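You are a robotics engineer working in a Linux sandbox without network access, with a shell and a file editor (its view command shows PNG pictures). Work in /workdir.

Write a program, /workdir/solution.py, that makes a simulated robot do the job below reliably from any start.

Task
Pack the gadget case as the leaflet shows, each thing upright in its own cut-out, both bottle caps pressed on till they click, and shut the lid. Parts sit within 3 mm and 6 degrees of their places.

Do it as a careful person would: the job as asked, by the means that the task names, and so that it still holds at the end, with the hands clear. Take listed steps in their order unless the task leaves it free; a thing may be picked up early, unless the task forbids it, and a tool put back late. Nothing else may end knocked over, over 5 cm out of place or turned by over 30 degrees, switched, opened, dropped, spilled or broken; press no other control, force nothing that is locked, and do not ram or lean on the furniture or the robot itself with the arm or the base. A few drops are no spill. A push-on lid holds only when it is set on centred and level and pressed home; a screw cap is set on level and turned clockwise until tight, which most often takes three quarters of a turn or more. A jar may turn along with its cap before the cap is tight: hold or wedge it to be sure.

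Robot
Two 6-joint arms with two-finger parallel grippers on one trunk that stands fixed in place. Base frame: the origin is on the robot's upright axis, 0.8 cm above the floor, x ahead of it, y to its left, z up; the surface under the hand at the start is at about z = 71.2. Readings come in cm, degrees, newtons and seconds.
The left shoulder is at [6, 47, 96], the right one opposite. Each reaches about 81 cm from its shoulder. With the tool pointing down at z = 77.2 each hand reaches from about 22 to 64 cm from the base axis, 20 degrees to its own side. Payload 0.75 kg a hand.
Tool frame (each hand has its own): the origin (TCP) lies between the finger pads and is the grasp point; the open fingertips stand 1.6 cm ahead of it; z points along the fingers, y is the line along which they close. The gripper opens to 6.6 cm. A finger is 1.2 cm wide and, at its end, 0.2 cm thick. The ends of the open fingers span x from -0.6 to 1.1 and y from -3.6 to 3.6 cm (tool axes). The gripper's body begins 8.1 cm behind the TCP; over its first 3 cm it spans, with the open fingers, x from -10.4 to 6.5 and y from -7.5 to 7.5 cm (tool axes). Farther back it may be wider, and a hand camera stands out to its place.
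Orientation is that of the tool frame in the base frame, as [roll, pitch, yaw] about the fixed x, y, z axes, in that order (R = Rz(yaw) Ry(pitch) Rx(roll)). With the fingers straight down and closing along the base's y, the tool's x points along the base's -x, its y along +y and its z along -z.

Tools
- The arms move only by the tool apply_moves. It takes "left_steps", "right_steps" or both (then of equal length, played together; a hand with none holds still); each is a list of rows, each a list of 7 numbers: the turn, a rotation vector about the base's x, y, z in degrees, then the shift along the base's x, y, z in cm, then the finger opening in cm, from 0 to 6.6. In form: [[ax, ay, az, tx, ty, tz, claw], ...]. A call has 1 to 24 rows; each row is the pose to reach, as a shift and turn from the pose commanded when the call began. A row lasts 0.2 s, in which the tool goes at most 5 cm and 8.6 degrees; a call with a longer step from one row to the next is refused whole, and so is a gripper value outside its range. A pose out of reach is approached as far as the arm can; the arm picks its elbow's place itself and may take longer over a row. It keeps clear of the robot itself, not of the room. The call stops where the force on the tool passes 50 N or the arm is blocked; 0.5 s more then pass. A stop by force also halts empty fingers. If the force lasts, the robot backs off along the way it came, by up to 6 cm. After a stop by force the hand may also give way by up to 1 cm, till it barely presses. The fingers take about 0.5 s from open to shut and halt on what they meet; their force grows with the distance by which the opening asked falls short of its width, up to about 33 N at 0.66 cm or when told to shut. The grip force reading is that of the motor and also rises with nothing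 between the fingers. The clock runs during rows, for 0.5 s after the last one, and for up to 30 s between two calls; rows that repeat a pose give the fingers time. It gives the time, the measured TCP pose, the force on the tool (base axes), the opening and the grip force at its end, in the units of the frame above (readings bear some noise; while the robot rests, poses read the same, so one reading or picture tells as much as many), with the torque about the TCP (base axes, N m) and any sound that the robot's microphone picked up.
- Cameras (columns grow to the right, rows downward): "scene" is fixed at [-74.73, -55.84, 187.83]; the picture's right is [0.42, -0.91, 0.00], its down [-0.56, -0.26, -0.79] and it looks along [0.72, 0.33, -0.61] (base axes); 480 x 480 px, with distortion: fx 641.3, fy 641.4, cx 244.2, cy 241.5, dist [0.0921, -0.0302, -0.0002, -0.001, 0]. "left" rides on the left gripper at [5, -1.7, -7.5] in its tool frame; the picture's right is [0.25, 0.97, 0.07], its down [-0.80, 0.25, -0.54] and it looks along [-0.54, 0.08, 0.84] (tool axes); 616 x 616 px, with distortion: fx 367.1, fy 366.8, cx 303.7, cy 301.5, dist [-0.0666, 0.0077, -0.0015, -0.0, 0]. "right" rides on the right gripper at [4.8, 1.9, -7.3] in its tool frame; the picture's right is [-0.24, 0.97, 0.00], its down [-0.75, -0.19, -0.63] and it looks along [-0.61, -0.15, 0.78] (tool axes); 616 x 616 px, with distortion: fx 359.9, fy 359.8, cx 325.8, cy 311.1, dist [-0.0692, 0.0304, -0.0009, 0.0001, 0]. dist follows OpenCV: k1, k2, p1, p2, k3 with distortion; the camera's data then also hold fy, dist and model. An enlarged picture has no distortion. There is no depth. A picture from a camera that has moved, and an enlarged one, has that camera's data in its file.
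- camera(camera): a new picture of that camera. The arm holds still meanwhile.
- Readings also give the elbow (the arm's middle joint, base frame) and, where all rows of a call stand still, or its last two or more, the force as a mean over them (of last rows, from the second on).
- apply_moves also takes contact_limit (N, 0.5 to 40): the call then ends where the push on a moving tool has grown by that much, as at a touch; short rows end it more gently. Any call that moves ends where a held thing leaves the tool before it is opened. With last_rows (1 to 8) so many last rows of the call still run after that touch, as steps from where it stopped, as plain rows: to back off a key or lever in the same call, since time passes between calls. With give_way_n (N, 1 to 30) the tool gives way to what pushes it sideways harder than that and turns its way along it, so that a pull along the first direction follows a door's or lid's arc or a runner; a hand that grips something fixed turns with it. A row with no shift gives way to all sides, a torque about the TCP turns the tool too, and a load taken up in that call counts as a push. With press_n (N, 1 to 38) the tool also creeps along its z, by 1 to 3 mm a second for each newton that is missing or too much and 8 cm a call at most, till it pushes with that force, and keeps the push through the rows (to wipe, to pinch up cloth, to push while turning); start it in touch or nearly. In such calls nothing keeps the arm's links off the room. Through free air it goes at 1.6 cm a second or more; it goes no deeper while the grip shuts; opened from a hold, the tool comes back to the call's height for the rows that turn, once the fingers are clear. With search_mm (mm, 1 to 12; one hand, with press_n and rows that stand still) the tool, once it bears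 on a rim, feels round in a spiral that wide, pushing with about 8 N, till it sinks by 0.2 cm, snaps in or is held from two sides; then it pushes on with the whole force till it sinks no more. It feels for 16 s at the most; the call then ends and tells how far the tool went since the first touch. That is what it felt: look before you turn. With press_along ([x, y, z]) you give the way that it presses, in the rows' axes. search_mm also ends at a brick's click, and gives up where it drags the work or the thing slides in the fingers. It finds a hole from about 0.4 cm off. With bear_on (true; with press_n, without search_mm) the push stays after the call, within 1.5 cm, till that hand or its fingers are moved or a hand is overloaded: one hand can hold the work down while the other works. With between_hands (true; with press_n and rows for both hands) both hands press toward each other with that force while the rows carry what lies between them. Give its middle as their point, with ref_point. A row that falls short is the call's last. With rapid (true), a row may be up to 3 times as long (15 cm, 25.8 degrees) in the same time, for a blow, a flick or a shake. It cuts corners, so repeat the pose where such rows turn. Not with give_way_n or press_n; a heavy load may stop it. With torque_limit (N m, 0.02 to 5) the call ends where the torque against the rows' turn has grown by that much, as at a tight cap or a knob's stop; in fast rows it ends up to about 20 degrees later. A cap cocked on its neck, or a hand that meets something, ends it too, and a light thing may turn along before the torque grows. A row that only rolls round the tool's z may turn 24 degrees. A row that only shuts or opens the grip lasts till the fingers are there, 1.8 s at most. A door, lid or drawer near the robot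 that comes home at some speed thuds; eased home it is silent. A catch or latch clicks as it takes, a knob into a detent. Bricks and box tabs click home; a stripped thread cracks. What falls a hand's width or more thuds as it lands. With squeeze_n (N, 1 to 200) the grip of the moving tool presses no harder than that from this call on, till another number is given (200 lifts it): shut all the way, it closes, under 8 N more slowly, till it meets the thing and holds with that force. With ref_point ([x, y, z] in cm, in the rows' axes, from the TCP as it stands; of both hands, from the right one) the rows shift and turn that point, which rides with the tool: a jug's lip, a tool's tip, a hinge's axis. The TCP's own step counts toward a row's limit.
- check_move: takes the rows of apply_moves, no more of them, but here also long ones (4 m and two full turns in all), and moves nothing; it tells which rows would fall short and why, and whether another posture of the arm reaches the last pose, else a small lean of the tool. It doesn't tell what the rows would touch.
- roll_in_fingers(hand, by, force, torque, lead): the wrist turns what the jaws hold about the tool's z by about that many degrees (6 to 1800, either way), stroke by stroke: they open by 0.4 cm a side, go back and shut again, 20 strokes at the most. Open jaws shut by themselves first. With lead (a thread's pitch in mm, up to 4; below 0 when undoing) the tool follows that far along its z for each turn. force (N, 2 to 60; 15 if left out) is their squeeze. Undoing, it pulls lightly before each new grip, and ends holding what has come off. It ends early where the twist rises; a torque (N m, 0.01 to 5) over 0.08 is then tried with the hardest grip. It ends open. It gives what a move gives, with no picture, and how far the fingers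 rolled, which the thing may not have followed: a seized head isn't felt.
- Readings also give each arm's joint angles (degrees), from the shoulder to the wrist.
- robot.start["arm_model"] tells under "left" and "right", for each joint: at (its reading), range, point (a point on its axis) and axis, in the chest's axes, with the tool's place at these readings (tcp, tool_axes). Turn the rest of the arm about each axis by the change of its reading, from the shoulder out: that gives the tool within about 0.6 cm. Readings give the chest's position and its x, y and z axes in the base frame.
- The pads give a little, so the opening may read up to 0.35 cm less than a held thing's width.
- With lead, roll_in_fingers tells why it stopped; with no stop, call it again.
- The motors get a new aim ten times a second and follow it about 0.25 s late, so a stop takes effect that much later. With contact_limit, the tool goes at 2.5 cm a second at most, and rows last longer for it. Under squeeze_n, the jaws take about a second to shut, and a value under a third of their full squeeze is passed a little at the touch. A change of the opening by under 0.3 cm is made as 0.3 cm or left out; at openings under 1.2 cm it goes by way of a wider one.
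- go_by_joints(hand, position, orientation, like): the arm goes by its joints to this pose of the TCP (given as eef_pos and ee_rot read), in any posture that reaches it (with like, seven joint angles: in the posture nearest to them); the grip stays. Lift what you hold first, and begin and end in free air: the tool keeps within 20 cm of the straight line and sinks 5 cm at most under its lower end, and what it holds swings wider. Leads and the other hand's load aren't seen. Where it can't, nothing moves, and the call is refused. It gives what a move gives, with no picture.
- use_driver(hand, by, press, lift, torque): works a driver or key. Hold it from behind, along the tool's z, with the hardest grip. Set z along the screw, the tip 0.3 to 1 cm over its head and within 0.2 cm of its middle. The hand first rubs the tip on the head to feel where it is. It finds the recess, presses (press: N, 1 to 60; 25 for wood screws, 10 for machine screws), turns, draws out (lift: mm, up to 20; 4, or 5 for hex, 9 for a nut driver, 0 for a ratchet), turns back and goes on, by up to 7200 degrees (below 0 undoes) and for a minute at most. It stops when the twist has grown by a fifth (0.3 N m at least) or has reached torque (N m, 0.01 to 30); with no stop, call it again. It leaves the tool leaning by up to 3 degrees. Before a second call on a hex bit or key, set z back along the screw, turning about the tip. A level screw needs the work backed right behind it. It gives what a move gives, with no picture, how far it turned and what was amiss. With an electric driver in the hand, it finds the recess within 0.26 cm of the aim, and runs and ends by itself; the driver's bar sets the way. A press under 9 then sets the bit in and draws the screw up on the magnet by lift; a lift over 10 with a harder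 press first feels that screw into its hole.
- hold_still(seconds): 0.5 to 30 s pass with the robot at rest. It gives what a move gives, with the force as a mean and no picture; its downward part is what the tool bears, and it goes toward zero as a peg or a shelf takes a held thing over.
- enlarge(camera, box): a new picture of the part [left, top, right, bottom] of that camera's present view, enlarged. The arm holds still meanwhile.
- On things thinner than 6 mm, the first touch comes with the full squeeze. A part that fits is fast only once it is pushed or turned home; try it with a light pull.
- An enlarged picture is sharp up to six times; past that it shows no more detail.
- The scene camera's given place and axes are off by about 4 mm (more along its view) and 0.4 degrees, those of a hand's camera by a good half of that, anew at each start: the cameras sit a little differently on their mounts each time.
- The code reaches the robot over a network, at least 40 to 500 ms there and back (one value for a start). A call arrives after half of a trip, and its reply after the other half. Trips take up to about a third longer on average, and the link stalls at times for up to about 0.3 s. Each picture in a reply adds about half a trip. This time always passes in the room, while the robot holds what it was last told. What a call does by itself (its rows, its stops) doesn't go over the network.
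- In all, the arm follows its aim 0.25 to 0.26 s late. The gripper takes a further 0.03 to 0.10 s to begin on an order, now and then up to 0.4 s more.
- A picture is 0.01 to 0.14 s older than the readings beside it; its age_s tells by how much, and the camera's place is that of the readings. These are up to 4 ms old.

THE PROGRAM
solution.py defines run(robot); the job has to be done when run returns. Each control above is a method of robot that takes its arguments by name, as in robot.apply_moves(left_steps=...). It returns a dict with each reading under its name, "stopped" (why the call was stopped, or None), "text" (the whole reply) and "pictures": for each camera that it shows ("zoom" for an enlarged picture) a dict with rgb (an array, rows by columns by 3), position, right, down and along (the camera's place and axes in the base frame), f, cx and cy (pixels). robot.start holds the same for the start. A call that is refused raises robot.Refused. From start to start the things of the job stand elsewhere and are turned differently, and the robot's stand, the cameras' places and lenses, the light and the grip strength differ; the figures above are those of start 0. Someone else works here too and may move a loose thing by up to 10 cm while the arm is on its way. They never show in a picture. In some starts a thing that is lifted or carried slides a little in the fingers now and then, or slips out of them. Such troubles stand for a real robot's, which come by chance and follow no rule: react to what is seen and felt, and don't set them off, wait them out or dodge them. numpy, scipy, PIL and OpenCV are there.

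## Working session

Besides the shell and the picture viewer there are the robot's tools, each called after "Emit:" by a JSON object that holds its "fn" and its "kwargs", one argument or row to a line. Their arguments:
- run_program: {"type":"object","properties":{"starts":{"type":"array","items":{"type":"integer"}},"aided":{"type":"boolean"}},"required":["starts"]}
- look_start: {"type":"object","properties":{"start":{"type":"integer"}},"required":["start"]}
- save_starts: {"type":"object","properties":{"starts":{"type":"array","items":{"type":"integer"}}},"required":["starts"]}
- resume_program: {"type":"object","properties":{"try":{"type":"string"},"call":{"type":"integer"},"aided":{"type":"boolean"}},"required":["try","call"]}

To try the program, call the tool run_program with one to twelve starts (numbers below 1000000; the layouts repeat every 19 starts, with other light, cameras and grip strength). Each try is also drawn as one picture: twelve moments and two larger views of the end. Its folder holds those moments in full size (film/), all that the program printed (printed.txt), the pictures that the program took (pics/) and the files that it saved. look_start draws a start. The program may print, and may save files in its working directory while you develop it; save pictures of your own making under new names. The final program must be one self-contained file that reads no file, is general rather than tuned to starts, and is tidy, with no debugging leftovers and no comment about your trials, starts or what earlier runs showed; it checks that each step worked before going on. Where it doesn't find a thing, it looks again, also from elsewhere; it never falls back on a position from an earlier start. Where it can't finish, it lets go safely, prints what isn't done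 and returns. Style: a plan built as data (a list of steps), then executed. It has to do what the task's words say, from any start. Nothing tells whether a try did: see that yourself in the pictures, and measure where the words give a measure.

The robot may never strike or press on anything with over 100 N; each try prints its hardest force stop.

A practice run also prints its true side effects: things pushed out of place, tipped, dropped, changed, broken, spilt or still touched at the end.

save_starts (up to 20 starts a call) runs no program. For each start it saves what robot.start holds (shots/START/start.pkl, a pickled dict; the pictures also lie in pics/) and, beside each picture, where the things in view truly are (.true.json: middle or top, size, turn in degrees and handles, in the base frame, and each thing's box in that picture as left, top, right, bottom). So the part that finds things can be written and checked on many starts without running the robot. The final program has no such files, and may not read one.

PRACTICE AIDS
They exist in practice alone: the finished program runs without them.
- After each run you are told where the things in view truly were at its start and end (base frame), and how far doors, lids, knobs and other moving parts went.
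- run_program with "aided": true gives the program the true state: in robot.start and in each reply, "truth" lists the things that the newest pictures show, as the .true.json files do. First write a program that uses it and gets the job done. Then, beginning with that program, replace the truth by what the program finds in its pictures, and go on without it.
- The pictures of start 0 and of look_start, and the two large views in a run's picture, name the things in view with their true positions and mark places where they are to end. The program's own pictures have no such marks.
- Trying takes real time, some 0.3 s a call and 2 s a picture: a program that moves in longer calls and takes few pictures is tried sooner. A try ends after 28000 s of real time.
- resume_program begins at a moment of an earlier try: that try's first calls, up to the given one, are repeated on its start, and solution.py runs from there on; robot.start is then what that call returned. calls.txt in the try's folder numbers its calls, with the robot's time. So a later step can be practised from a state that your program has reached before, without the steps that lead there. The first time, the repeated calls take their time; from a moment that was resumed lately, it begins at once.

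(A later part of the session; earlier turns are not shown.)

```bash
cd /workdir && cat src/c_vision.py src/d_arm.py
```

```text
# ---------------------------------------------------------------- seeing

# pose: the fit. information, pull: the picture's own cost round that pose, d'Id - 2 pull'd.
# match: how much of the outline in view lies on edges. seen: how much outline is in view.
Fit = namedtuple("Fit", "pose covariance information pull match seen")
OPPONENT = np.float32([[1 / 3, 1 / 3, 1 / 3], [0.6, -0.6, 0], [0.35, 0.35, -0.7]])


def lookup(image, pixels):
    grid = pixels.astype(np.float32).reshape(len(pixels), -1, 2)
    values = cv2.remap(image, grid, None, cv2.INTER_LINEAR, borderMode=cv2.BORDER_REPLICATE)
    return values.reshape(pixels.shape[:-1] + image.shape[2:])


class View:
    """A picture, freed of its distortion, with the camera's pose."""

    def __init__(self, picture, camera):
        self.camera = camera
        self.lens = np.array([[picture["f"], 0, picture["cx"]],
                              [0, picture.get("fy", picture["f"]), picture["cy"]], [0, 0, 1.]])
        height, width = picture["rgb"].shape[:2]
        grid = cv2.initUndistortRectifyMap(self.lens, np.array(picture.get("dist", [0.] * 5)),
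                                           None, self.lens, (width, height), cv2.CV_32FC1)
        self.rgb = cv2.remap(np.uint8(picture["rgb"]), *grid, cv2.INTER_CUBIC,
                             borderMode=cv2.BORDER_REPLICATE)
        self.tones = cv2.transform(np.float32(self.rgb), OPPONENT)
        self.open = np.pad(np.ones((height - 8, width - 8), np.float32), 4)
        self.maps = {}
        self.arm = self.q = None

    @property
    def eye(self):
        return self.camera[:3, 3]

    def project(self, frame, points):
        rays = moved(inv(self.camera) @ frame, points)
        return rays[..., :2] / np.maximum(rays[..., 2:], 0.3) * np.diag(self.lens)[:2] + self.lens[:2, 2]

    def cover(self, frame, solids, margin):
        """Leaves out the part of the picture that these solids fill."""
        for solid in solids:
            hull = cv2.convexHull(self.project(frame, solid.points).astype(np.int32))
            cv2.fillConvexPoly(self.open, hull, 0)
            cv2.polylines(self.open, [hull], True, 0, 2 * margin)

    def pixels_per_cm(self, frame, points):
        return self.lens[0, 0] / np.median(norm(moved(frame, points) - self.eye, axis=1))

    def normals(self, frame, edges):
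        """Where the edges lie in the picture, and their outward normals there."""
        pixels = self.project(frame, edges.points)
        ahead = self.project(frame, edges.points + 0.01 * edges.directions) - pixels
        ahead /= norm(ahead, axis=1, keepdims=True) + 1e-9
        return pixels, np.c_[-ahead[:, 1], ahead[:, 0]]

    def evidence(self, step):
        """Shrunk maps of how likely an edge is: 16 ways of getting lighter, 8 of changing."""
        if step not in self.maps:
            tones, free = (cv2.resize(image, None, fx=1 / step, fy=1 / step,
                                      interpolation=cv2.INTER_AREA)
                           for image in (self.tones, self.open))
            gx, gy = (cv2.Scharr(tones, -1, k, 1 - k, scale=1 / 32) for k in (1, 0))
            xx, xy, yy = ((a * b) @ np.ones(3, np.float32) for a, b in ((gx, gx), (gx, gy), (gy, gy)))
            total = np.sqrt(xx + yy)
            ridge = np.maximum(total - 0.9 * cv2.GaussianBlur(total, (0, 0), 1.2), 0) ** 2
            free = np.float32(free > 0.99)
            strength = free * ridge / (ridge + 1)
            maps = np.empty((24,) + free.shape, np.float32)
            for k in range(8):
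                c, s = math.cos(k * math.pi / 8), math.sin(k * math.pi / 8)
                aligned = (c * c * xx + 2 * c * s * xy + s * s * yy) / (xx + yy + 1e-3)
                edge = strength * np.clip(4 * aligned - 2.85, 0, 1)
                lighter = c * gx[..., 0] + s * gy[..., 0] > 0
                maps[k] = cv2.GaussianBlur(edge * lighter, (0, 0), 1.1)
                maps[k + 16] = cv2.GaussianBlur(edge, (0, 0), 1.1)
                maps[k + 8] = maps[k + 16] - maps[k]
            self.maps[step] = np.int8((np.minimum(170 * maps, 100) - 20) * free)
        return self.maps[step]

    def scores(self, frame, edges, poses, tolerance):
        """How well edges that were made for the frame suit each of many poses near it."""
        if len(edges.points) < 5:
            return np.zeros(len(poses))
        wanted = tolerance * self.pixels_per_cm(frame, edges.points) / 1.4
        step = min((1, 1.5, 2, 3, 4, 6, 8, 12), key=lambda s: abs(math.log(s / wanted)))
        maps = self.evidence(step)
        normal = self.normals(frame, edges)[1]
        way = np.round(np.arctan2(normal[:, 1], normal[:, 0]) * 8 / math.pi).astype(np.int32)
        layer = np.where(edges.side == 0, 16 + way % 8, (way + 8 * (edges.side < 0)) % 16)
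        shrink = np.array([[1, 0, 0.5], [0, 1, 0.5], [0, 0, step]])
        cameras = np.float32(shrink @ self.lens @ inv(self.camera)[:3] @ poses)
        points = np.float32(np.c_[edges.points, np.ones(len(layer))].T)
        u, v, w = (cameras[:, k] @ points for k in range(3))
        w = 1 / np.maximum(w, 0.1)
        height, width = maps.shape[1:]
        row, column = (np.int32(np.clip(a * w, 0, n - 1)) for a, n in ((v, height), (u, width)))
        values = maps.take((np.int32(layer) * height + row) * width + column)
        return values @ np.float32(edges.weight / edges.weight.sum() / 100)

    def sweep(self, body, turns, centre, reach, grid, count):
        """The best few poses of a body, out of these turns at every place round the centre."""
        tiles = math.ceil(reach / (16 * grid))
        side = 2 * reach / tiles
        cells = np.array(list(product(np.arange(grid - side, side, 2 * grid) / 2, repeat=2)))
        may_show, found = cv2.dilate(self.coloured(body), np.ones((7, 7))), []
        for corner in product((np.arange(tiles) + 0.5) * side - reach, repeat=2):
            middle = centre + np.r_[corner, 0]
            places = middle + np.pad(cells, ((0, 0), (0, 1)))
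            for turn in turns:
                frame = pose(*middle) @ turn
                middles = self.project(pose(*moved(turn, body.size * (0, 0, 0.5))), places)
                likely = places[lookup(may_show, middles) > 0.5]
                if len(likely):
                    poses = np.tile(turn, (len(likely), 1, 1))
                    poses[:, :3, 3] += likely
                    score = self.scores(frame, body.edges(frame, self.eye), poses, grid)
                    found.append((score.max(), poses[score.argmax()]))
        best = []
        for score, frame in sorted(found, key=lambda entry: -entry[0]):
            if score > 0.05 and all(norm((frame - other)[:3, 3]) > 4 * grid for other in best):
                best.append(frame)
        return best[:count]

    def coloured(self, body):
        """A mask of what may be the body by its hue, be it paler or deeper."""
        if body.colour is None:
            return self.open
        own, hues = (t[..., 1:] / (t[..., :1] + 15) for t in (OPPONENT @ body.colour, self.tones))
        depth = np.clip(hues @ own / (own @ own), 0.35, 1.7)
        return self.open * (norm(hues - depth[..., None] * own, axis=2) < 0.13)

    def hue_share(self, body, frame):
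        inside = np.zeros_like(self.open)
        outline = cv2.convexHull(np.int32(self.project(body.sized(frame), body.points)))
        cv2.fillConvexPoly(inside, outline, 1)
        return (inside * self.coloured(body)).sum() / ((inside * self.open).sum() + 1)

    def legible(self, thing, frame):
        """How clearly, from 0 to 1, the thing's mark shows where it would be at this pose."""
        mark, dots = thing.mark, 30
        print_ = cv2.putText(np.zeros((140, 460), np.uint8), mark.text, (20, 105),
                             cv2.FONT_HERSHEY_DUPLEX, 4, 255, 13)
        x, y, width, height = cv2.boundingRect(print_)
        stamp = cv2.resize(np.float32(print_[y:y + height, x:x + width]) * mark.ink,
                           (round(mark.width * dots), round(mark.height * dots)),
                           interpolation=cv2.INTER_AREA)
        stamp = cv2.GaussianBlur(np.pad(stamp, 5), (0, 0), 1)
        x, y = np.meshgrid(*((n / 2 + 3.5 - np.arange(n + 8)) / dots for n in stamp.shape), indexing="ij")
        pixels = self.project(thing.sized(frame), np.dstack([x + mark.x, y, 0 * x + thing.size[2]]))
        if lookup(self.open, pixels).mean() < 0.7 or moved(inv(frame), self.eye)[2] < thing.size[2]:
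            return 0.
        patch, stamp = (image - cv2.GaussianBlur(image, (0, 0), 3)
                        for image in (lookup(self.tones, pixels)[..., 0], stamp))
        return max(0., cv2.matchTemplate(patch, stamp, cv2.TM_CCOEFF_NORMED).max()) ** 2

    def hunt(self, body, frame, covariance, others):
        """A rough pose: the best of random ones, drawn ever closer together."""
        random = np.random.default_rng(0)
        root = np.linalg.cholesky(covariance + 1e-12 * np.eye(6))
        edges = body.edges(frame, self.eye, others)
        if len(edges.points) < 5:
            return frame
        draws = random.normal(size=(3000, 6)) * 1.2
        shifts = [moved(t, edges.points) - edges.points for t in twist(draws[:20] @ root.T)]
        tolerance = min(0.6, 0.5 * np.std(shifts) + 0.05)
        for _ in range(3 + int(tolerance / 0.09)):
            poses = frame @ twist(draws @ root.T)
            score = self.scores(frame, edges, poses, tolerance) - 0.003 * (draws ** 2).sum(1)
            best = draws[np.argsort(-score)[:40]]
            jitter = random.multivariate_normal(np.zeros(6), 0.5 * np.cov(best.T), 500)
            draws = np.r_[best, best[random.integers(0, 20, 500)] + jitter]
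            tolerance = max(0.75 * tolerance, min(tolerance, 0.12))
        return frame @ twist(root @ best[0])

    def offsets(self, pixels, normal, side, grain, reach):
        """The way along each normal to the likeliest edge, and how clear that edge is."""
        steps = np.arange(-reach - 1.5, reach + 1.6, 0.5)
        across = pixels[:, None] + grain * steps[:, None] * normal[:, None]
        lengthwise = grain * np.c_[normal[:, 1], -normal[:, 0]][:, None]
        tones = cv2.GaussianBlur(self.tones, (0, 0), 0.65 * grain)
        profiles = [lookup(tones, across + k * lengthwise) for k in (-2.4, -1.2, 0, 1.2, 2.4)]
        slope = 2 * np.gradient(np.mean(profiles, 0), axis=1)
        change, askew = norm(slope, axis=2), norm(profiles[0] - profiles[-1], axis=2) / 2
        peak = ((change > np.roll(change, 1, 1)) & (change >= np.roll(change, -1, 1))
                & (abs(steps) <= reach) & (slope[..., 0] * side[:, None] >= 0))
        appeal = peak * change ** 0.7 * np.exp(-1.4 * (steps / reach) ** 2)
        best = appeal.argmax(1).clip(1, len(steps) - 2)
        a, b, c = (change[np.arange(len(best)), best + k] for k in (-1, 0, 1))
        between = np.clip(0.25 * (a - c) / np.minimum(a - 2 * b + c, -1e-6), -0.25, 0.25)
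        clear = peak.any(1) * b ** 3 / (b ** 3 + 16 + askew[np.arange(len(best)), best] ** 3)
        return grain * (steps[best] + between), clear

    def fit(self, body, guess, covariance, others=()):
        """The pose near the guess at which the body's outline lies on the picture's edges."""
        frame = self.hunt(body, guess, covariance, others)
        prior = inv(covariance + 1e-12 * np.eye(6))
        for reach in (4, 2.5):
            edges = body.edges(frame, self.eye, others)
            if len(edges.points):
                shown = lookup(self.open, self.project(frame, edges.points)) > 0.99
                edges = Edges(*(column[shown] for column in edges))
            seen = edges.weight.sum() * body.spacing
            if seen < 1.5:
                return Fit(guess, covariance, np.zeros((6, 6)), np.zeros(6), 0., 0.)
            grain = max(1., 0.045 * self.pixels_per_cm(frame, edges.points))
            for _ in range(3):
                pixels, normal = self.normals(frame, edges)
                offset, clear = self.offsets(pixels, normal, edges.side, grain, reach)
                rate = np.array([((self.project(frame @ nudge, edges.points) - pixels) * normal).sum(1)
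                                 for nudge in twist(1e-4 * np.eye(6))]) / 1e-4
                trust = edges.weight * clear / (1 + (2 * offset / (grain * reach)) ** 2) ** 2
                trust /= (0.7 * grain) ** 2 * (1 + trust.sum() / 60)
                information, pull = rate * trust @ rate.T, rate * trust @ offset
                change = np.linalg.solve(information + prior, pull - prior @ untwist(inv(guess) @ frame))
                frame = frame @ twist(change)
        hits = clear * np.exp(-0.5 * ((offset - change @ rate) / grain) ** 2)
        return Fit(frame, inv(information + prior), information, pull - information @ change,
                   np.average(hits, weights=edges.weight), seen)
# ---------------------------------------------------------------- the arms

UPPER_ARM, ELBOW_BEND, FOREARM, HAND = 30.585, 11.227, 30., 19.974
JOINT_RANGE = np.array([(-170, -100, 21, -170, 5, -172), (170, 68.5, 170, 170, 122, 172)])
FINGERS_DOWN = pose(pitch=180)
WIDE_OPEN = 6.6
# How far readings are apt to be off. Joints: offsets, give per N m, play (degrees);
# then twists of the shoulder's stand and of the camera's mount.
ERROR_SIZES = np.r_[0.6, 1, 1, 2, 2, 2, 0, 0.2, 0.3, 1.5, 1.5, 2, 0, 0, 0, 0.4, 0.4, 0.4,
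                    0.4, 0.4, 0.4, 0.005, 0.005, 0, 0.08, 0.08, 0.08, 0.004, 0.004, 0.004]


class Linkage:
    """An arm's geometry, both as it is read and as it truly stands."""

    def __init__(self, side, mount):
        self.side, self.mount = side, mount
        self.shoulder = pose(6, 47 * side, 96)
        self.errors = np.zeros(len(ERROR_SIZES))

    def frames(self, q):
        """The frames at the six joints, then the tool's."""
        waist = self.shoulder @ pose(yaw=-self.side * q[0])
        upper = waist @ pose(pitch=q[1] + ELBOW_BEND)
        elbow = upper @ pose(z=UPPER_ARM, pitch=q[2] - ELBOW_BEND)
        roll = elbow @ pose(z=FOREARM, yaw=-self.side * q[3])
        wrist = roll @ pose(pitch=q[4])
        hand = wrist @ pose(yaw=-self.side * q[5])
        return np.array([waist, upper, elbow, roll, wrist, hand, hand @ pose(z=HAND)])

    def screws(self, frames):
        """The twist of a turn by one radian, a column for each joint."""
        axes = frames[range(6), :3, [2, 1, 1, 2, 1, 2]]
        axes[[0, 3, 5]] *= -self.side
        return np.c_[np.cross(frames[:6, :3, 3], axes), axes].T

    def gravity(self, q):
        """The torque of the arm's weight on each joint, in N m."""
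        frames = self.frames(q)
        at = frames[:, :3, 3]
        centres = np.array([(at[1] + 2 * at[2]) / 3, (at[2] + at[3]) / 2,
                            moved(frames[6], np.array([-1.5, 0, -11]))])
        masses = (np.arange(6) <= np.c_[[1, 2, 5]]) * np.c_[[0.8, 0.75, 0.85]]
        screws = self.screws(frames)
        rise = screws[2] + centres[:, 1:2] * screws[3] - centres[:, :1] * screws[4]
        return -0.0981 * (masses * rise).sum(0)

    def angles(self, tool):
        """The joint angles for a pose of the tool (or for many), stretched out if it is too far."""
        x, y, z = np.moveaxis((tool - self.shoulder)[..., :3, 3] - HAND * tool[..., :3, 2], -1, 0)
        span = np.clip(np.sqrt(x * x + y * y + z * z), 5, UPPER_ARM + FOREARM - 1e-3)
        waist, dip = np.arctan2(y, x), np.arctan2(np.hypot(x, y), z)
        up, down = (np.arccos((a * a + span * span - b * b) / (2 * a * span))
                    for a, b in ((UPPER_ARM, FOREARM), (FOREARM, UPPER_ARM)))
        (cw, sw), (cd, sd) = ((np.cos(a), np.sin(a)) for a in (waist, dip + down))
        x, y, z = np.moveaxis(tool[..., :3, :3], (-2, -1), (0, 1))
        x, y = cw * x + sw * y, cw * y - sw * x
        x, z = cd * x - sd * z, sd * x + cd * z
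        q = [-self.side * waist, dip - up, up + down, -self.side * np.arctan2(y[2], x[2]),
             np.arccos(np.clip(z[2], -1, 1)), -self.side * np.arctan2(z[1], -z[0])]
        return np.degrees(np.stack(q, -1)) + (0, -ELBOW_BEND, ELBOW_BEND, 0, 0, 0)

    def bending(self, q):
        """How the joints' errors add to their readings."""
        torque = self.gravity(q)
        return np.c_[np.eye(6), np.diag(torque), np.diag(np.tanh(torque * (1, 1, 1, 20, 20, 100)))]

    def stand(self):
        return self.shoulder @ twist(self.errors[18:24]) @ inv(self.shoulder)

    def true_frames(self, q):
        return self.stand() @ self.frames(q + self.bending(q) @ self.errors[:18])

    def camera(self, q):
        return self.true_frames(q)[6] @ self.mount @ twist(self.errors[24:])

    def camera_rates(self, q):
        """The camera's twist for each of the errors."""
        return np.c_[self.screws(self.true_frames(q)) @ np.radians(self.bending(q)),
                     adjoint(self.shoulder), adjoint(self.camera(q))]

    def solve_roughly(self, tools):
        return self.angles(inv(self.stand()) @ tools) - self.errors[:6]

    def solve(self, tool):
        """The readings at which the tool truly has this pose."""
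        q = self.solve_roughly(tool)
        return q - self.bending(q)[:, 6:] @ self.errors[6:18]


def leeway(q):
    """The least angle by which a joint stays within its range."""
    return np.minimum(q - JOINT_RANGE[0], JOINT_RANGE[1] - q).min(-1)


def eased(count):
    """Shares of a way that starts and ends gently."""
    share = np.arange(1, count + 1) / count
    return share * share * (3 - 2 * share)


class Arm(Linkage):
    """Drives an arm, making up for the sag and the friction of its joints."""

    GIVE = np.array([0.3, 0.154, 0.16, 0.9, 0.7, 0])
    FRICTION = np.array([0.27, 0.2, 0.4, 0.12, 0.08, 0.28])
    LOAD_FRICTION = np.array([0, 0.068, 0, 0, 0, 0])

    def __init__(self, robot, name):
        super().__init__(1 if name == "left" else -1, None)
        self.robot, self.name = robot, name
        self.claw, self.push, self.heard_click = WIDE_OPEN, 0., False
        self.load = self.hold = self.aim = None
        self.read(robot.start)
        picture = robot.start["pictures"][name]
        camera = pose(*picture["position"])
        axes = np.c_[picture["right"], picture["down"], picture["along"]]
        camera[:3, :3] = Rotation.from_matrix(axes).as_matrix()
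        self.mount = inv(self.reading) @ camera

    @property
    def pose(self):
        return self.true_frames(self.q)[6]

    def read(self, reply):
        self.reading = pose(*reply[self.name + "_eef_pos"], *reply[self.name + "_ee_rot"][::-1])
        self.q = self.angles(self.reading)
        self.opening = reply[self.name + "_grip_width"]

    def take_aim(self, rise):
        """Gives the motors a known aim a little above the tool, for rows count from their aim."""
        aim = raised(self.reading, rise)
        self.aim, self.push = np.clip(self.angles(aim), *JOINT_RANGE), 0.
        aim = self.frames(self.aim)[6]
        self.read(self.robot.go_by_joints(
            hand=self.name, position=aim[:3, 3].tolist(), like=np.insert(self.aim, 2, 0).tolist(),
            orientation=Rotation.from_matrix(aim[:3, :3]).as_euler("xyz", degrees=True).tolist()))

    def send(self, aims, **options):
        """Plays one row for each aim of the joints."""
        before, rows = self.frames(self.aim)[6], []
        for aim in aims:
            tool = self.frames(aim)[6]
            turn = np.degrees(untwist(tool @ inv(before))[3:])
            rows.append(np.r_[turn, (tool - before)[:3, 3], self.claw].round(5).tolist())
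        reply = self.robot.apply_moves(**{self.name + "_steps": rows}, **options)
        self.read(reply)
        self.aim = aims[-1]
        self.heard_click |= any(sound in str(reply.get("heard")) for sound in ("click", "snap"))
        if self.load and (self.opening < 0.25 or "left the tool" in str(reply["stopped"])):
            lost, self.load = self.load, None
            lost.put(None)
            self.take_aim(1.5)
            raise Trouble(f"the {lost.name} slipped out of the fingers")
        if reply["stopped"] or "out of reach" in reply["text"]:
            self.take_aim(1.5)
            raise Trouble(f"the {self.name} arm stopped: {reply['stopped'] or 'out of reach'}")

    def torques(self, q, push):
        """What the joints bear while the fingertips push down with so many newtons."""
        frames, force = self.frames(q), np.array([0, 0, push])
        wrench = np.r_[force, np.cross(moved(frames[6], Fingers.TIP), force)]
        return self.gravity(q) + wrench @ self.screws(frames) / 100

    def follow(self, path, push=0.):
        """Goes through these readings and ends with this push."""
        lead, aims = self.aim - self.q + self.GIVE * self.torques(self.q, self.push), []
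        pushes = np.linspace(self.push, push, len(path) + 1)[1:]
        if push < self.push:
            pushes = np.maximum(push, self.push - 7 * np.arange(1, len(path) + 1))
        for last, q, self.push in zip((self.q, *path), path, pushes):
            torque = self.torques(q, self.push)
            band = self.FRICTION + self.LOAD_FRICTION * abs(torque)
            lead = np.clip(lead + 12 * (q - last), -band, band)
            aims.append(q - self.GIVE * torque + lead)
        for part in np.array_split(aims + aims[-1:], 1 + len(aims) // 24):
            self.send(part)

    def swing(self, goal):
        """Turns the joints evenly to these readings."""
        start = self.q
        tools = [self.frames(q)[6] for q in np.linspace(start, goal, 11)]
        steps = np.array([untwist(inv(a) @ b) for a, b in zip(tools, tools[1:])])
        rows = 15 * max(norm(steps[:, :3], axis=1).max() / 3.3, norm(steps[:, 3:], axis=1).max() / 0.115)
        legs = 1 + int(rows / 20)
        for end in np.linspace(start, goal, legs + 1)[1:]:
            self.follow(self.q + np.outer(eased(3 + int(rows / legs)), end - self.q))

    def glide(self, *goals, speed=8., push=0.):
        """Takes the tool straight to one pose after the other, at so many cm a second."""
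        tools = []
        for start, goal in zip((self.pose, *goals), goals):
            way = untwist(inv(start) @ goal)
            rows = 3 + int(max(5 * norm(way[:3]) / speed, 16 * norm(way[3:])))
            tools.extend(start @ twist(np.outer(eased(rows), way)))
        self.trace(tools, push)

    def trace(self, tools, push=0.):
        path = np.array([self.solve(tool) for tool in tools])
        if leeway(path[-1]) < -1:
            raise Trouble(f"the {self.name} arm does not reach")
        self.follow(path, push)

    def grip(self, opening, squeeze=200):
        self.claw = float(np.clip(opening, 0, WIDE_OPEN))
        self.send([self.aim] * 4, squeeze_n=squeeze)

    def look(self):
        """A new view, without the part that the fingers fill."""
        view = View(self.robot.camera(camera=self.name)["pictures"][self.name], self.camera(self.q))
        view.cover(view.camera @ inv(self.mount), Fingers(self.opening).solids, 5)
        view.arm, view.q = self, self.q
        return view

    def balls(self, opening):
        """Centres and radii of balls that fill the hand, in the tool's frame."""
        balls = [(*self.mount[:3, 3], 1.8), (-8, 0, -12.7, 3.6), (-5, 0, -13.5, 3.1),
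                 (0, 0, -12.5, 3.8), (0, 0, -16, 3.8), (0, 0, -20, 4.5)]
        balls += [(x, y, -9.6, 1.8) for x in (-1.2, 0.8) for y in np.linspace(-6.4, 6.4, 9)]
        for solid in Fingers(opening).solids:
            sections = solid.points.reshape(-1, 4, 3)[:, [0, 1, 3, 2]]
            sections = np.concatenate([sections, (sections + np.roll(sections, 1, 1))[:, ::2] / 2], 1)
            for a, b in zip(sections, sections[1:]):
                count = 12 if len(sections) == 2 else 3
                balls += [(*point, 0) for point in np.linspace(a, b, count).reshape(-1, 3)]
        return np.array(balls)

    def bulk(self):
        """The balls of the hand as it is now, with those of its load."""
        balls = self.balls(self.opening)
        return np.r_[balls, skin(self.load, self.load.local)] if self.load else balls

    def lowest(self, tool):
        balls = self.bulk()
        return (moved(tool, balls[:, :3])[:, 2] - balls[:, 3]).min()


class Calibration:
    """The arms' errors, the things' scale and the bed's height that suit all sightings best.

    An anchor is a place (x, y, yaw) where a body stood still while it was sighted."""

    def __init__(self, arms):
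        self.arms = arms
        self.sizes = np.r_[0.03, 1.5, ERROR_SIZES, ERROR_SIZES]
        self.expected = np.r_[0.96, 72, 0 * ERROR_SIZES, 0 * ERROR_SIZES]
        self.values = self.expected.copy()
        self.sightings = []
        Body.scale = self.values[0]

    @property
    def bed(self):
        return self.values[1]

    def new_anchor(self, frame):
        place = np.r_[frame[:2, 3], heading(frame)]
        self.sizes = np.r_[self.sizes, 5, 5, 20]
        self.expected, self.values = np.r_[self.expected, place], np.r_[self.values, place]
        return len(self.values) - 3

    def anchored(self, anchor, height=0.):
        x, y, yaw = self.values[anchor:anchor + 3]
        return pose(x, y, self.bed + height, yaw)

    def share(self, arm):
        first = 2 + self.arms.index(arm) * len(ERROR_SIZES)
        return slice(first, first + len(ERROR_SIZES))

    def add(self, view, body, fit, anchor, height=0.):
        """Takes in the fit of a level body that stands so high over the bed."""
        arm, q = view.arm, view.q
        ray = (inv(fit.pose) @ view.camera)[:3, 3]
        error = 0.08 / body.size.max()
        jitter = (spread(fit.pose, 0.03, 0.1, arm.true_frames(q)[5])
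                  + spread(fit.pose, 0.02, math.degrees(error)))
        jitter[:3, :3] += error ** 2 * np.outer(ray, ray)
        soften = inv(np.eye(6) + fit.information @ jitter)
        self.sightings.append((arm, q, inv(view.camera) @ fit.pose, Body.scale, anchor, height,
                               soften @ fit.information, soften @ fit.pull))

    def improve(self):
        normal = np.eye(len(self.values))
        slope = (self.expected - self.values) / np.maximum(self.sizes, 1e-9)
        for arm, q, sighted, scale, anchor, height, information, pull in self.sightings:
            place = self.anchored(anchor, height)
            foreseen = inv(arm.camera(q)) @ place
            foreseen[:3, 3] *= scale / Body.scale
            miss = untwist(inv(sighted) @ foreseen)
            rates = np.zeros((6, len(self.values)))
            rates[:3, 0] = inv(foreseen)[:3, 3] / Body.scale
            rates[2, 1], rates[5, anchor + 2] = 1, math.radians(1)
            rates[:2, anchor:anchor + 2] = place[:2, :2].T
            rates[:, self.share(arm)] = -adjoint(inv(place)) @ arm.camera_rates(q)
            rates *= self.sizes
            trust = (1 + miss @ information @ miss / 20) ** -0.5
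            normal += trust * rates.T @ information @ rates
            slope += trust * rates.T @ (pull - information @ miss)
        self.values = self.values + self.sizes * np.linalg.solve(normal, slope)
        Body.scale = self.values[0]
        for arm in self.arms:
            arm.errors = self.values[self.share(arm)]
```

```bash
cd /workdir && cat src/e_space.py src/f_scene.py src/g_plan.py
```

```text
# ---------------------------------------------------------------- keeping clear

TRAY_FLOOR = 0.27
TALLEST = 7.5
ROOM = 1.6


def skin(body, frame):
    """Balls of no size on a body's outline, for clearance tests."""
    rings = [along(ring(body.size, body.size[0] * body.is_round, z), 0.8)[0]
             for z in np.linspace(0, body.solids[0].points[:, 2].max(), 3)]
    return np.pad(moved(body.sized(frame), np.concatenate(rings)), ((0, 0), (0, 1)))


class Obstacles:
    """The bodies where they are now, over a level floor."""

    def __init__(self, bodies, floor):
        self.floor = floor
        pieces = [(body.pose, body.scale, solid) for body in bodies for solid in body.solids]
        corners = [moved(frame, scale * solid.points) for frame, scale, solid in pieces]
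        self.low, self.high = (np.reshape([f(c, 0) for c in corners], (-1, 3)) for f in (np.min, np.max))
        self.facets = np.reshape([frame[:3, :3] @ FACETS for frame, _, _ in pieces], (-1,) + FACETS.shape)
        self.support = np.reshape([(c @ f).max(0) for c, f in zip(corners, self.facets)],
                                  (-1, FACETS.shape[1]))

    def clearance(self, frames, balls):
        """The gap, up to ROOM, round a forearm and the balls that ride on its tool."""
        centres = np.r_[moved(frames[6], balls[:, :3]), np.linspace(*frames[2:4, :3, 3], 7)]
        radii = np.r_[balls[:, 3], [4.] * 7]
        reach = (radii + ROOM)[:, None, None]
        i, j = np.nonzero(((centres[:, None] + reach > self.low)
                           & (centres[:, None] - reach < self.high)).all(2))
        gaps = ((centres[i, None] @ self.facets[j])[:, 0] - self.support[j]).max(1) - radii[i]
        return min(gaps.min(initial=ROOM), (centres[:, 2] - radii).min() - self.floor)


def route(arm, goal, obstacles, balls):
    """Joint readings to pass on a clear way to the goal: the shortest of some random detours.

    A load is kept over the bed."""
    lever = np.array([1, 0.9, 0.6, 0.3, 0.3, 0.2])
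    nearest = min(36, arm.pose[0, 3] - 2, arm.true_frames(goal)[6, 0, 3] - 2) if arm.load else 17

    def clearance(q):
        frames = arm.true_frames(q)
        return min(obstacles.clearance(frames, balls), frames[6, 0, 3] - nearest)

    ends = [(q, clearance(q)) for q in (arm.q, goal)]

    def is_clear(way):
        points = np.concatenate([np.linspace(a, b, 2 + int(norm((b - a) * lever) / 1.5))
                                 for a, b in zip(way, way[1:])])
        return all(clearance(q) > min(ROOM, *(gap + 0.1 * norm((q - end) * lever)
                                              for end, gap in ends)) - 0.4
                   for q in random.permutation(points))

    random = np.random.default_rng(0)
    ways = [np.array([arm.q, goal])]
    for size in np.linspace(2, 22, 400):
        shares = np.sort(random.uniform(-0.15, 1.15, random.integers(1, 3))).clip(0, 1)
        detour = random.normal((0, -1, 0.5, 0, 0, 0), (0.3, 0.6, 0.7, 0.3, 0.7, 1.5), (len(shares), 6))
        stops = arm.q + np.outer(shares, goal - arm.q) + size * detour
        ways.append(np.array([arm.q, *stops.clip(JOINT_RANGE[0] + 3, JOINT_RANGE[1] - 3), goal]))
    for way in sorted(ways, key=lambda w: norm(np.diff(w, axis=0) * lever, axis=1).sum() + 4 * len(w)):
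        if is_clear(way):
            return way[1:]
    raise Trouble(f"the {arm.name} arm has no clear way")
# ---------------------------------------------------------------- knowing where things are

SURE = 0.42


class Scene:
    """What is known of the things on the bed, and the looking that keeps it true."""

    def __init__(self, robot):
        self.arms = [Arm(robot, "left"), Arm(robot, "right")]
        self.calibration = Calibration(self.arms)
        self.things = make_things()
        self.case, self.lid = make_case(self.things), Lid()
        self.insert = self.things["insert"] = make_insert(self.things)
        self.insert.belongs(self.case, (-4.2, 0, 3.72), 1.3)
        self.things["gold cap"].belongs(self.things["cologne"], (0, 0, 5.28), 1.22)
        self.things["blue cap"].belongs(self.things["mist bottle"], (0, 0, 4.97), 1.23)
        self.case_anchor = None
        self.trays = []

    @property
    def bed(self):
        return self.calibration.bed

    def bodies(self, *left_out):
        return [body for body in (self.case, self.lid, *self.things.values())
                if body.local is not None and body not in left_out]

    def obstacles(self, height, *left_out):
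        """The bodies over a floor of this height, between fences that stand for the room's things."""
        bodies = self.bodies(*left_out)
        if self.trays:
            places = np.vstack(self.trays + [body.pose[:3, 3] for body in self.bodies()])
            y = moved(inv(self.case.pose), places)[:, 1]
            fences = Body("fences", [block((40, 10), 0, 18, (8, at)) for at in (y.min() - 11, y.max() + 11)])
            fences.put(self.case.pose)
            bodies.append(fences)
        return Obstacles(bodies, self.bed + height)

    def other(self, arm):
        return self.arms[arm is self.arms[0]]

    def home(self, arm):
        return arm.angles(pose(26, 42 * arm.side, 104) @ FINGERS_DOWN)

    def travel(self, arm, goal):
        """Takes an arm to these readings over the tops of the things, the other one out of its way."""
        other = self.other(arm)
        if abs(other.q - self.home(other)).max() > 5 and abs(goal - self.home(arm)).max() > 5:
            self.travel(other, self.home(other))
        balls, lowest = arm.bulk(), arm.lowest(arm.pose)
        if lowest < self.bed + TALLEST + 0.5:
            arm.glide(raised(arm.pose, self.bed + TALLEST + ROOM - lowest))
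        for q in route(arm, goal, self.obstacles(TALLEST, arm.load), balls):
            arm.swing(q)

    def view_from(self, arm, target, turn=0., slope=20., distance=30., flipped=False):
        """A view of the target from as near the wanted side as the arm can get.

        The sight is turned from the arm's own direction and slopes away from straight down."""
        reach = (target - arm.shoulder[:3, 3])[:2]
        yaw = math.degrees(math.atan2(reach[1], reach[0])) + turn * arm.side
        sight = arm.mount[:3, :3] @ (0, -0.29, 0.957)
        hand = FINGERS_DOWN @ pose(yaw=180 * flipped, pitch=math.degrees(math.asin(-sight[0])))
        obstacles = self.obstacles(TALLEST + 1, arm.load)
        balls = arm.bulk() + (0, 0, 0, 1.5)
        changes = product(range(-60, 61, 15), range(-20, 41, 5), range(-8, 13, 4))
        for more_yaw, more_slope, farther in sorted(changes, key=lambda c: norm(np.divide(c, (15, 5, 3)))):
            tool = (pose(*target, yaw + more_yaw, -slope - more_slope) @ hand
                    @ pose(*-arm.mount[:3, 3] - (distance + farther) * sight))
            q = arm.solve(tool)
            if leeway(q) > 3 and tool[0, 3] > 20 and obstacles.clearance(arm.true_frames(q), balls) > 1:
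                self.travel(arm, q)
                return arm.look()
        raise Trouble(f"the {arm.name} arm finds nowhere to look from")

    def measure_mount(self, arm):
        """Finds where the camera sits on the hand from the fingertips before a light ground."""
        found = []
        for opening, x, y in ((3, 35, 30), (4.5, 35, 26), (3, 45, 28), (3, 28, 25), (3, 45, 40), (6, 30, 0)):
            arm.grip(opening)
            self.travel(arm, arm.angles(pose(x, y * arm.side, 102, pitch=12) @ FINGERS_DOWN))
            view = arm.look()
            view.camera, view.open[4:-4, 4:-4] = arm.mount, 1
            fit = view.fit(Fingers(arm.opening), np.eye(4), spread(np.eye(4), 0.3, 0.03, arm.mount))
            if fit.match > 0.75:
                if any(norm((fit.pose - other)[:3, 3]) < 0.1 for other in found):
                    arm.mount = inv(fit.pose) @ arm.mount
                    arm.grip(WIDE_OPEN)
                    return
                found.append(fit.pose)
        raise Trouble(f"the {arm.name} camera does not show its fingers")

    def note_case(self, view, fit):
        """Takes in a sighting of the case, and brings the view in line with what was learnt."""
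        self.case_anchor = self.case_anchor or self.calibration.new_anchor(fit.pose)
        self.calibration.add(view, self.case, fit, self.case_anchor)
        for _ in range(3):
            self.calibration.improve()
        self.case.put(self.calibration.anchored(self.case_anchor))
        view.camera = view.arm.camera(view.q)

    def search_case(self, view, centre, reach, doubt):
        turns = [pose(z=z, yaw=yaw) for yaw in range(-60, 61, 5) for z in (-doubt, 0, doubt)]
        fits = [view.fit(self.case, guess, spread(guess, 0.5 * doubt + 0.3, (doubt, doubt, 3)), self.bodies(self.case))
                for guess in view.sweep(self.case, turns, centre, reach, 0.8, 4)]
        return max((fit for fit in fits if fit.match > 0.5 and fit.seen > 40),
                   key=lambda fit: fit.match, default=None)

    def lid_angle(self, views, angles):
        frames = [self.lid.opened(self.case, angle) for angle in angles]
        for view in views:
            view.camera = view.arm.camera(view.q)
        score = [sum(view.scores(frame, self.lid.edges(frame, view.eye), frame[None], 0.3)[0]
                     for view in views) for frame in frames]
        self.lid.turn_to(self.case, angles[np.argmax(score)])

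    def calibrate(self, arm):
        """Shows the case to the arm's camera from several sides."""
        self.measure_mount(arm)
        views = []
        for turn, slope, distance, flipped in ((35, 28, 42, False), (50, 35, 24, False),
                                               (0, 30, 26, False), (-30, 25, 28, False),
                                               (45, 12, 28, True), (40, 45, 38, False)):
            known = self.case.local is not None
            centre = self.case.pose[:3, 3] if known else np.array([46, 0, self.bed])
            view = self.view_from(arm, centre - (2, 0, 0), turn, slope, distance if known else 44, flipped)
            fit = None
            if known:
                doubt = 1 if views else 3
                fit = view.fit(self.case, self.case.pose,
                               spread(self.case.pose, 0.3 * doubt, doubt, arm.true_frames(arm.q)[5]))
            if not (fit and fit.match > 0.5):
                fit = self.search_case(view, centre, 20, 2.5)
                self.case_anchor = None if fit else self.case_anchor
            if fit:
                self.note_case(view, fit)
                views.append(view)
                self.lid_angle(views, np.arange(85, 135.))
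        if len(views) < 4:
            raise Trouble(f"the {arm.name} camera does not find the case")

    def near(self, frame, body):
        """The bodies that may hide one at this place."""
        return [other for other in self.bodies(body)
                if norm((other.pose - frame)[:2, 3]) < 6 + 0.6 * (body.size.max() + other.size.max())]

    def note_thing(self, thing, view, fit, parent=None):
        """Takes in a sighting of a thing, and turns it the way round that its mark has shown."""
        frame = fit.pose
        if thing.mark:
            thing.votes += [view.legible(thing, frame @ pose(yaw=yaw)) for yaw in thing.alike]
            best = np.argmax(thing.votes - 0.02 * np.sign(thing.alike))
            thing.votes, frame = np.roll(thing.votes, -best), frame @ pose(yaw=thing.alike[best])
        thing.put(frame, parent)

    def has_room(self, thing, frame):
        """Whether a thing that stands on a tray there is clear of the other bodies."""
        return all((abs(moved(inv(other.pose), frame[:3, 3]))[:2] > other.size[:2] / 2).any()
                   for other in self.bodies(self.lid, thing))

    def merit(self, thing, fits):
        """How well outline, hue and mark suit the thing in some views."""
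        match = sum(fit.seen * fit.match * min(1, 0.6 + view.hue_share(thing, fit.pose)) for view, fit in fits)
        marks = [view.legible(thing, fit.pose @ pose(yaw=yaw))
                 for view, fit in fits for yaw in thing.alike if thing.mark and lean(fit.pose) < 30]
        return (match / (sum(fit.seen for _, fit in fits) + 0.3 * thing.size.sum())
                - max(0, 0.2 - max(marks, default=1)))

    def candidates(self, thing, views, centre, reach):
        """Places round the centre where the views agree that the thing stands: (merit, thing, fits)."""
        step = 360 if thing.is_round else 90 / math.ceil(thing.size[0] / 2 + 4)
        turns = [pose(yaw=yaw) for yaw in np.arange(0, 360 / len(thing.alike), step)]
        grid, found = (0.6 if thing is self.insert else 0.35), []
        for view in views:
            for guess in view.sweep(thing, turns, centre, reach, grid, 3):
                if not self.has_room(thing, guess) or any(
                        merit > 0.6 and norm((fits[0][1].pose - guess)[:3, 3]) < 1 for merit, _, fits in found):
                    continue
                first = view.fit(thing, guess, spread(guess, (grid, grid, 0.05), (0.3, 0.3, 5)))
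                if first.match < 0.42:
                    continue
                doubt, others = spread(first.pose, (0.15, 0.15, 0.05), (0.3, 0.3, 1)), self.near(guess, thing)
                fits = [(other, other.fit(thing, first.pose, doubt, others)) for other in views]
                fits = sorted((f for f in fits if f[1].seen), key=lambda f: f[1].match * f[1].seen)
                if fits:
                    found.append((self.merit(thing, fits), thing, fits))
        return found

    def adopt(self, candidates):
        """Notes where the missing things stand, the clearest first."""
        for merit, thing, fits in sorted(candidates, key=lambda entry: -entry[0]):
            if merit > 0.45 and thing.local is None and self.has_room(thing, fits[-1][1].pose):
                turn = pose()
                for view, fit in fits:
                    self.note_thing(thing, view, fit._replace(pose=fit.pose @ turn))
                    turn = inv(fit.pose) @ thing.pose

    def survey(self):
        """Calibrates the arms, then finds the things on the trays either side of the case."""
        sides = []
        for arm in self.arms:
            self.calibrate(arm)
            centre = moved(self.case.pose, np.array([-2, 31. * arm.side, TRAY_FLOOR]))
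            sides.append(([self.view_from(arm, centre, turn, slope, 37)
                           for turn, slope in ((65, 28), (0, 12), (-65, 25))], centre))
        for view in sides[0][0]:
            view.camera = view.arm.camera(view.q)
        for group in ([self.insert], self.things.values()):
            self.adopt([found for thing in group if thing.local is None for views, centre in sides
                        for found in self.candidates(thing, views, np.r_[centre[:2], self.bed + TRAY_FLOOR], 24)])
        for arm in self.arms:
            feet = [thing.at(thing.points) for thing in self.bodies(self.case, self.lid)
                    if (inv(self.case.pose) @ thing.pose)[1, 3] * arm.side > 0]
            if feet:
                self.trays.append(np.concatenate(feet))

    def sight(self, body, view, guess, shift, turn):
        """The fit of a body that is likely at the guess, else within so many cm and degrees of it."""
        sway = spread(guess, 0.06, 0.2, view.arm.true_frames(view.q)[5])
        close, wide = (view.fit(body, guess, sway + share ** 2 * spread(guess, shift, turn), self.near(guess, body))
                       for share in (0.15, 1))
        return wide if wide.match > close.match + 0.02 + 0.5 / (wide.seen + 1) else close

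    def check_case(self, view):
        """Brings the case's place up to date, from more views if this one does not show it there."""
        guess = pose(*self.case.pose[:2, 3], self.bed, heading(self.case.pose))
        fit = self.sight(self.case, view, guess, (0.4, 0.4, 0.1), (0, 0, 1.5))
        if fit.match > SURE or fit.seen < 3:
            self.case.put(fit.pose if fit.seen > 10 else self.case.pose)
            return
        self.find_case(self.other(view.arm) if view.arm.load else view.arm)
        raise Trouble("the case had to be found again")

    def find_case(self, arm):
        """Looks at the whole case, which may have been moved, and gives the view that shows it."""
        centre = np.r_[self.case.pose[:2, 3], self.bed]
        for turn, slope in ((35, 25), (0, 20), (70, 30)):
            view = self.view_from(arm, centre + (0, 0, 3), turn, slope, 38)
            fit = self.search_case(view, centre, 14, 0.3)
            if fit:
                self.case.put(fit.pose)
                return view
        raise Trouble("the case is not to be seen")

    def check_lid(self, arm):
        view = self.view_from(arm, self.case.at(np.array([0, 0, 6])), -20, 35, 38)
        self.lid_angle([view], np.arange(0, 135.))
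        self.check_case(view)
        self.lid_angle([view], np.arange(0, 135.))

    def check_thing(self, thing, view):
        """Brings a thing's place up to date, and notes whether that is its seat."""
        tilt = 3 if thing.parent else 0.2
        fit = self.sight(thing, view, thing.pose, (0.5, 0.5, 0.15 + 0.05 * tilt), (tilt, tilt, 4))
        if self.merit(thing, [(view, fit)]) < SURE:
            thing.put(None)
            raise Trouble(f"the {thing.name} is not where it was")
        self.note_thing(thing, view, fit, thing.parent)
        thing.note_seat()

    def check_load(self, view):
        """Finds how the held thing sits in the fingers."""
        arm, thing = view.arm, view.arm.load
        guess, pads = arm.pose @ arm.hold, arm.pose @ pose(*Fingers.PAD)
        fit = view.fit(thing, guess, spread(guess, (0.25, 0.08, 0.25), (1.5, 3, 2), pads))
        if fit.match < SURE:
            raise Trouble(f"the {thing.name} is not seen in the fingers")
        self.note_thing(thing, view, fit, arm)

    def search(self, thing):
        """Looks for a thing round where it was last."""
        centre = np.r_[thing.last_place[:2, 3], self.bed + TRAY_FLOOR]
        arm = self.arms[int(centre[1] < 0)]
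        views = [self.view_from(arm, centre, turn, slope, 32) for turn, slope in ((55, 28), (0, 12), (-55, 25))]
        self.adopt(self.candidates(thing, views, centre, 14))
        if thing.local is None:
            raise Trouble(f"the {thing.name} is not to be found")
# ---------------------------------------------------------------- choosing grasps and stops

# tool: the tool's pose in the thing's frame.
Grasp = namedtuple("Grasp", "arm tool width")
RELAY_COST = 3.


def grasps(thing, arm):
    """Grasps on opposite sides of a thing, at every tilt about the line between the pads."""
    points = thing.handle.points
    low, high = points[:, 2].min(), points[:, 2].max()
    if thing.seat.holder.colour:
        height = 1.05
    else:
        height = max(thing.seat.depth + 0.8, low + 0.85, high - 1.2)
    found = []
    for yaw in (0,) if thing.is_round else (90, 270) if thing.is_soft else (0, 90, 180, 270):
        length, width, _ = np.ptp(moved(pose(yaw=yaw), points), axis=0) * thing.scale
        shifts = (-0.2 * length, 0, 0.2 * length) if length > 5 else (0,)
        found += [Grasp(arm, pose(0, 0, height * thing.scale, yaw) @ pose(shift, pitch=180 + tilt)
                        @ pose(*-Fingers.PAD), width)
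                  for shift in shifts for tilt in range(-50, 51, 5) if width < WIDE_OPEN - 0.75]
    return found


def efforts(thing, options, frames):
    """The cost of having the thing at each frame, in each of its like turns, with each grasp."""
    turned = frames[:, None] @ np.array([pose(yaw=yaw) for yaw in thing.same])
    costs = []
    for arm, tool, width in options:
        tools = turned @ tool
        spare = np.minimum(leeway(arm.solve_roughly(tools)) - 3, leeway(arm.solve_roughly(raised(tools, 9))) - 3)
        tilt = np.degrees(np.arccos(np.clip(-tools[..., 2, 2], -1, 1)))
        sight = (tool @ arm.mount)[:3, 3]
        blind = math.exp(-(norm(sight[:2]) / 2.5) ** 2) * (2 if thing.size[2] > 0.7 * thing.size[0] else 0.3)
        cost = (tilt / 30) ** 2 + np.exp(-spare.clip(0) / 3) + blind + max(0, 2 * (width - 5)) + 0.5 * norm(moved(tool, Fingers.PAD)[:2])
        costs.append(np.where((spare > 0) & (tilt < 56), cost, np.inf))
    return np.stack(costs, -1)


def widened(image, radius):
    return cv2.dilate(image, cv2.getStructuringElement(cv2.MORPH_ELLIPSE, (2 * round(radius) + 1,) * 2))


def height_map(scene, thing, cell):
    """Heights over the case's foot, in its unscaled frame; negative where nothing may rest."""
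    middle = int(60 / cell)
    heights = np.full((2 * middle, 2 * middle), -2, np.float32)
    back, packed = inv(scene.case.sized(scene.case.pose)), scene.case.family()

    def paint(points, height):
        cv2.fillConvexPoly(heights, cv2.convexHull(np.int32(points[:, :2] / cell + middle + 0.5)), height)

    for tray in scene.trays:
        paint(moved(back, tray), TRAY_FLOOR)
    heights = widened(heights, (0.4 + 0.12 * thing.size[:2].max()) / cell)
    for body in sorted(scene.bodies(thing), key=lambda body: body.pose[2, 3]):
        frame = back @ body.sized(body.pose)
        for solid in body.solids:
            top = moved(frame, solid.points[solid.points[:, 2] > solid.points[:, 2].max() - 0.01])
            height = top[:, 2].mean() if body in packed else -1 - top[:, 2].max()
            paint(moved(frame, solid.points), -abs(height))
            paint(top, height)
        for cut_out in body.cut_outs if body in packed else ():
            paint(moved(frame, cut_out.rings[2]), -1)
    return heights


def relay_stops(scene, thing):
    """Level places that bear the thing and have room for it: on the trays, in or on the case."""
    cell = 0.2
    heights = height_map(scene, thing, cell)
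    highest = widened(abs(heights), 0.6 / cell)
    places = [(*(inv(scene.case.sized(scene.case.pose)) @ body.pose)[:2, 3],
               heading(inv(scene.case.pose) @ body.pose) + yaw)
              for body in (*scene.case.family()[1:], thing) for yaw in range(0, 360, 45)]
    places += [(x, y, yaw // 15 % 24 * 15) for x, y, yaw in
               np.random.default_rng(0).normal((-5, 0, 0), (6, 18, 360), (40000, 3)) if abs(y) < 42]
    ways, margin = np.exp(1j * np.radians(np.arange(0, 360, 15))), min(1., 0.28 * thing.size[:2].min())

    @cache
    def footprint(yaw):
        outline = moved(pose(yaw=yaw), ring(thing.size, thing.size[0] * thing.is_round, 0))[:, :2] / cell
        area = np.zeros((161, 161), np.uint8)
        for share, value in ((1, 1), (1 - 0.5 / thing.size[:2].min(), 2)):
            cv2.fillConvexPoly(area, np.int32(share * outline + 80.5), value)
        rows, columns = np.array(np.nonzero(area)) - 80
        sole = area[area > 0] == 2
        return (rows * len(heights) + columns, sole,
                cell * (np.outer(columns, ways.real) + np.outer(rows, ways.imag)))

    stops = []
    for x, y, yaw in places:
        cells, sole, spans = footprint(yaw)
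        cells = cells + round((y + 60) / cell) * len(heights) + round((x + 60) / cell)
        rest = highest.take(cells).max()
        if 0 < rest < 6 and spans[sole & (heights.take(cells) > rest - 0.05)].max(0, initial=0).min() > margin:
            stop = Stop(scene.case, pose(x, y, rest, yaw), 0.)
            stops.append(stop if rest > 1 else Stop(None, stop.pose, 0.3))
    return stops[:400 if thing.is_round else 1200]


def best_way(scene, thing, random, whim):
    """The cost of the way to the thing's seat, and its first move: a grasp or, if it is held, a stop.

    The way may pass stops where the thing is taken anew. Whim lets other ways have a turn."""
    held = thing.is_held
    options = [grasp for arm in scene.arms for grasp in grasps(thing, arm)]
    if held:
        options.append(Grasp(thing.parent, inv(thing.local), thing.parent.opening))
    obstacles = scene.obstacles(TRAY_FLOOR, thing)
    hands = {(arm, width): [arm.balls(min(WIDE_OPEN, width + more)) for more in (1.2, 0.5)]
             for arm, width in {(grasp.arm, grasp.width) for grasp in options}}
    fancy = whim * random.random(len(options))
    stops = [Stop(None, thing.pose, 0), thing.seat]
    for limit in (RELAY_COST + 1, 100):
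        costs = efforts(thing, options, np.array([stop.pose for stop in stops])) + fancy
        checked = np.zeros(costs.shape, bool)
        if held:
            costs[0], costs[0, 0, -1], checked[0] = np.inf, 0, True
        table = costs.min(1)
        while True:
            total, visits = cheapest_chain(table)
            if total > limit:
                break
            visits = [(stop, costs[stop, :, option].argmin(), option) for stop, option in visits]
            if all(checked[visit] for visit in visits):
                stop, turn, option = visits[held]
                turn = pose(yaw=thing.same[turn])
                if held:
                    return total, stops[stop]._replace(local=stops[stop].local @ turn)
                return total, options[option]._replace(tool=turn @ options[option].tool)
            for stop, turn, option in (visit for visit in visits if not checked[visit]):
                arm, tool, width = options[option]
                tool = raised(stops[stop].pose @ pose(yaw=thing.same[turn]) @ tool, 0.5)
                frames = arm.frames(arm.angles(tool))
                gap = obstacles.clearance(frames, hands[arm, width][int(stop == 1)])
                costs[stop, turn, option] += np.inf if gap < 0.2 else max(0, 10 * (0.5 - gap))
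                checked[stop, turn, option] = True
                table[stop, option] = costs[stop, :, option].min()
        stops += relay_stops(scene, thing)
    return np.inf, None


def cheapest_chain(table):
    """The cost and the visits (stop, grasp) of the best way from stop 0 to stop 1."""
    stops, options = map(np.arange, table.shape)
    rest, rounds = table[1], []
    for _ in range(3):
        taken = (table + rest).argmin(1)
        onward = table[stops, taken] + rest[taken] + RELAY_COST
        onward[:2] = np.inf, 0
        left = (table + onward[:, None]).argmin(0)
        rest = table[left, options] + onward[left]
        rounds.append((left, taken))
    option = (table[0] + rest).argmin()
    total, visits = table[0, option] + rest[option], [(0, option)]
    for left, taken in reversed(rounds):
        stop = left[option]
        if stop != 1:
            visits += [(stop, option), (stop, taken[stop])]
            option = taken[stop]
    return total, visits + [(1, option)]


def best_touch(scene, points):
    """An arm and a turn of its tool, as upright as can be, that take the fingertips to the points."""
    turns = np.array([pose(yaw=yaw, pitch=tilt) @ pose(yaw=spin) @ FINGERS_DOWN @ pose(*-Fingers.TIP)
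                      for yaw, tilt, spin in product(range(0, 360, 20), range(0, 56, 4), range(0, 360, 45))])
    places = np.array([pose(*point) for point in (*points, points[0] + (0, 0, 4))])
    spare = np.array([leeway(arm.solve_roughly(places @ turns[:, None])).min(1) for arm in scene.arms]) - 3
    costs = 8 * (1 + turns[:, 2, 2]) + np.exp(-spare / 3)
    obstacles = scene.obstacles(TRAY_FLOOR)
    for side, k in sorted(np.argwhere(spare > 0), key=lambda index: costs[tuple(index)]):
        arm = scene.arms[side]
        if obstacles.clearance(arm.frames(arm.angles(raised(places[0], 1.5) @ turns[k])), arm.balls(0)) > 0.4:
            return arm, turns[k]
    raise Trouble("no arm reaches there to press")
```

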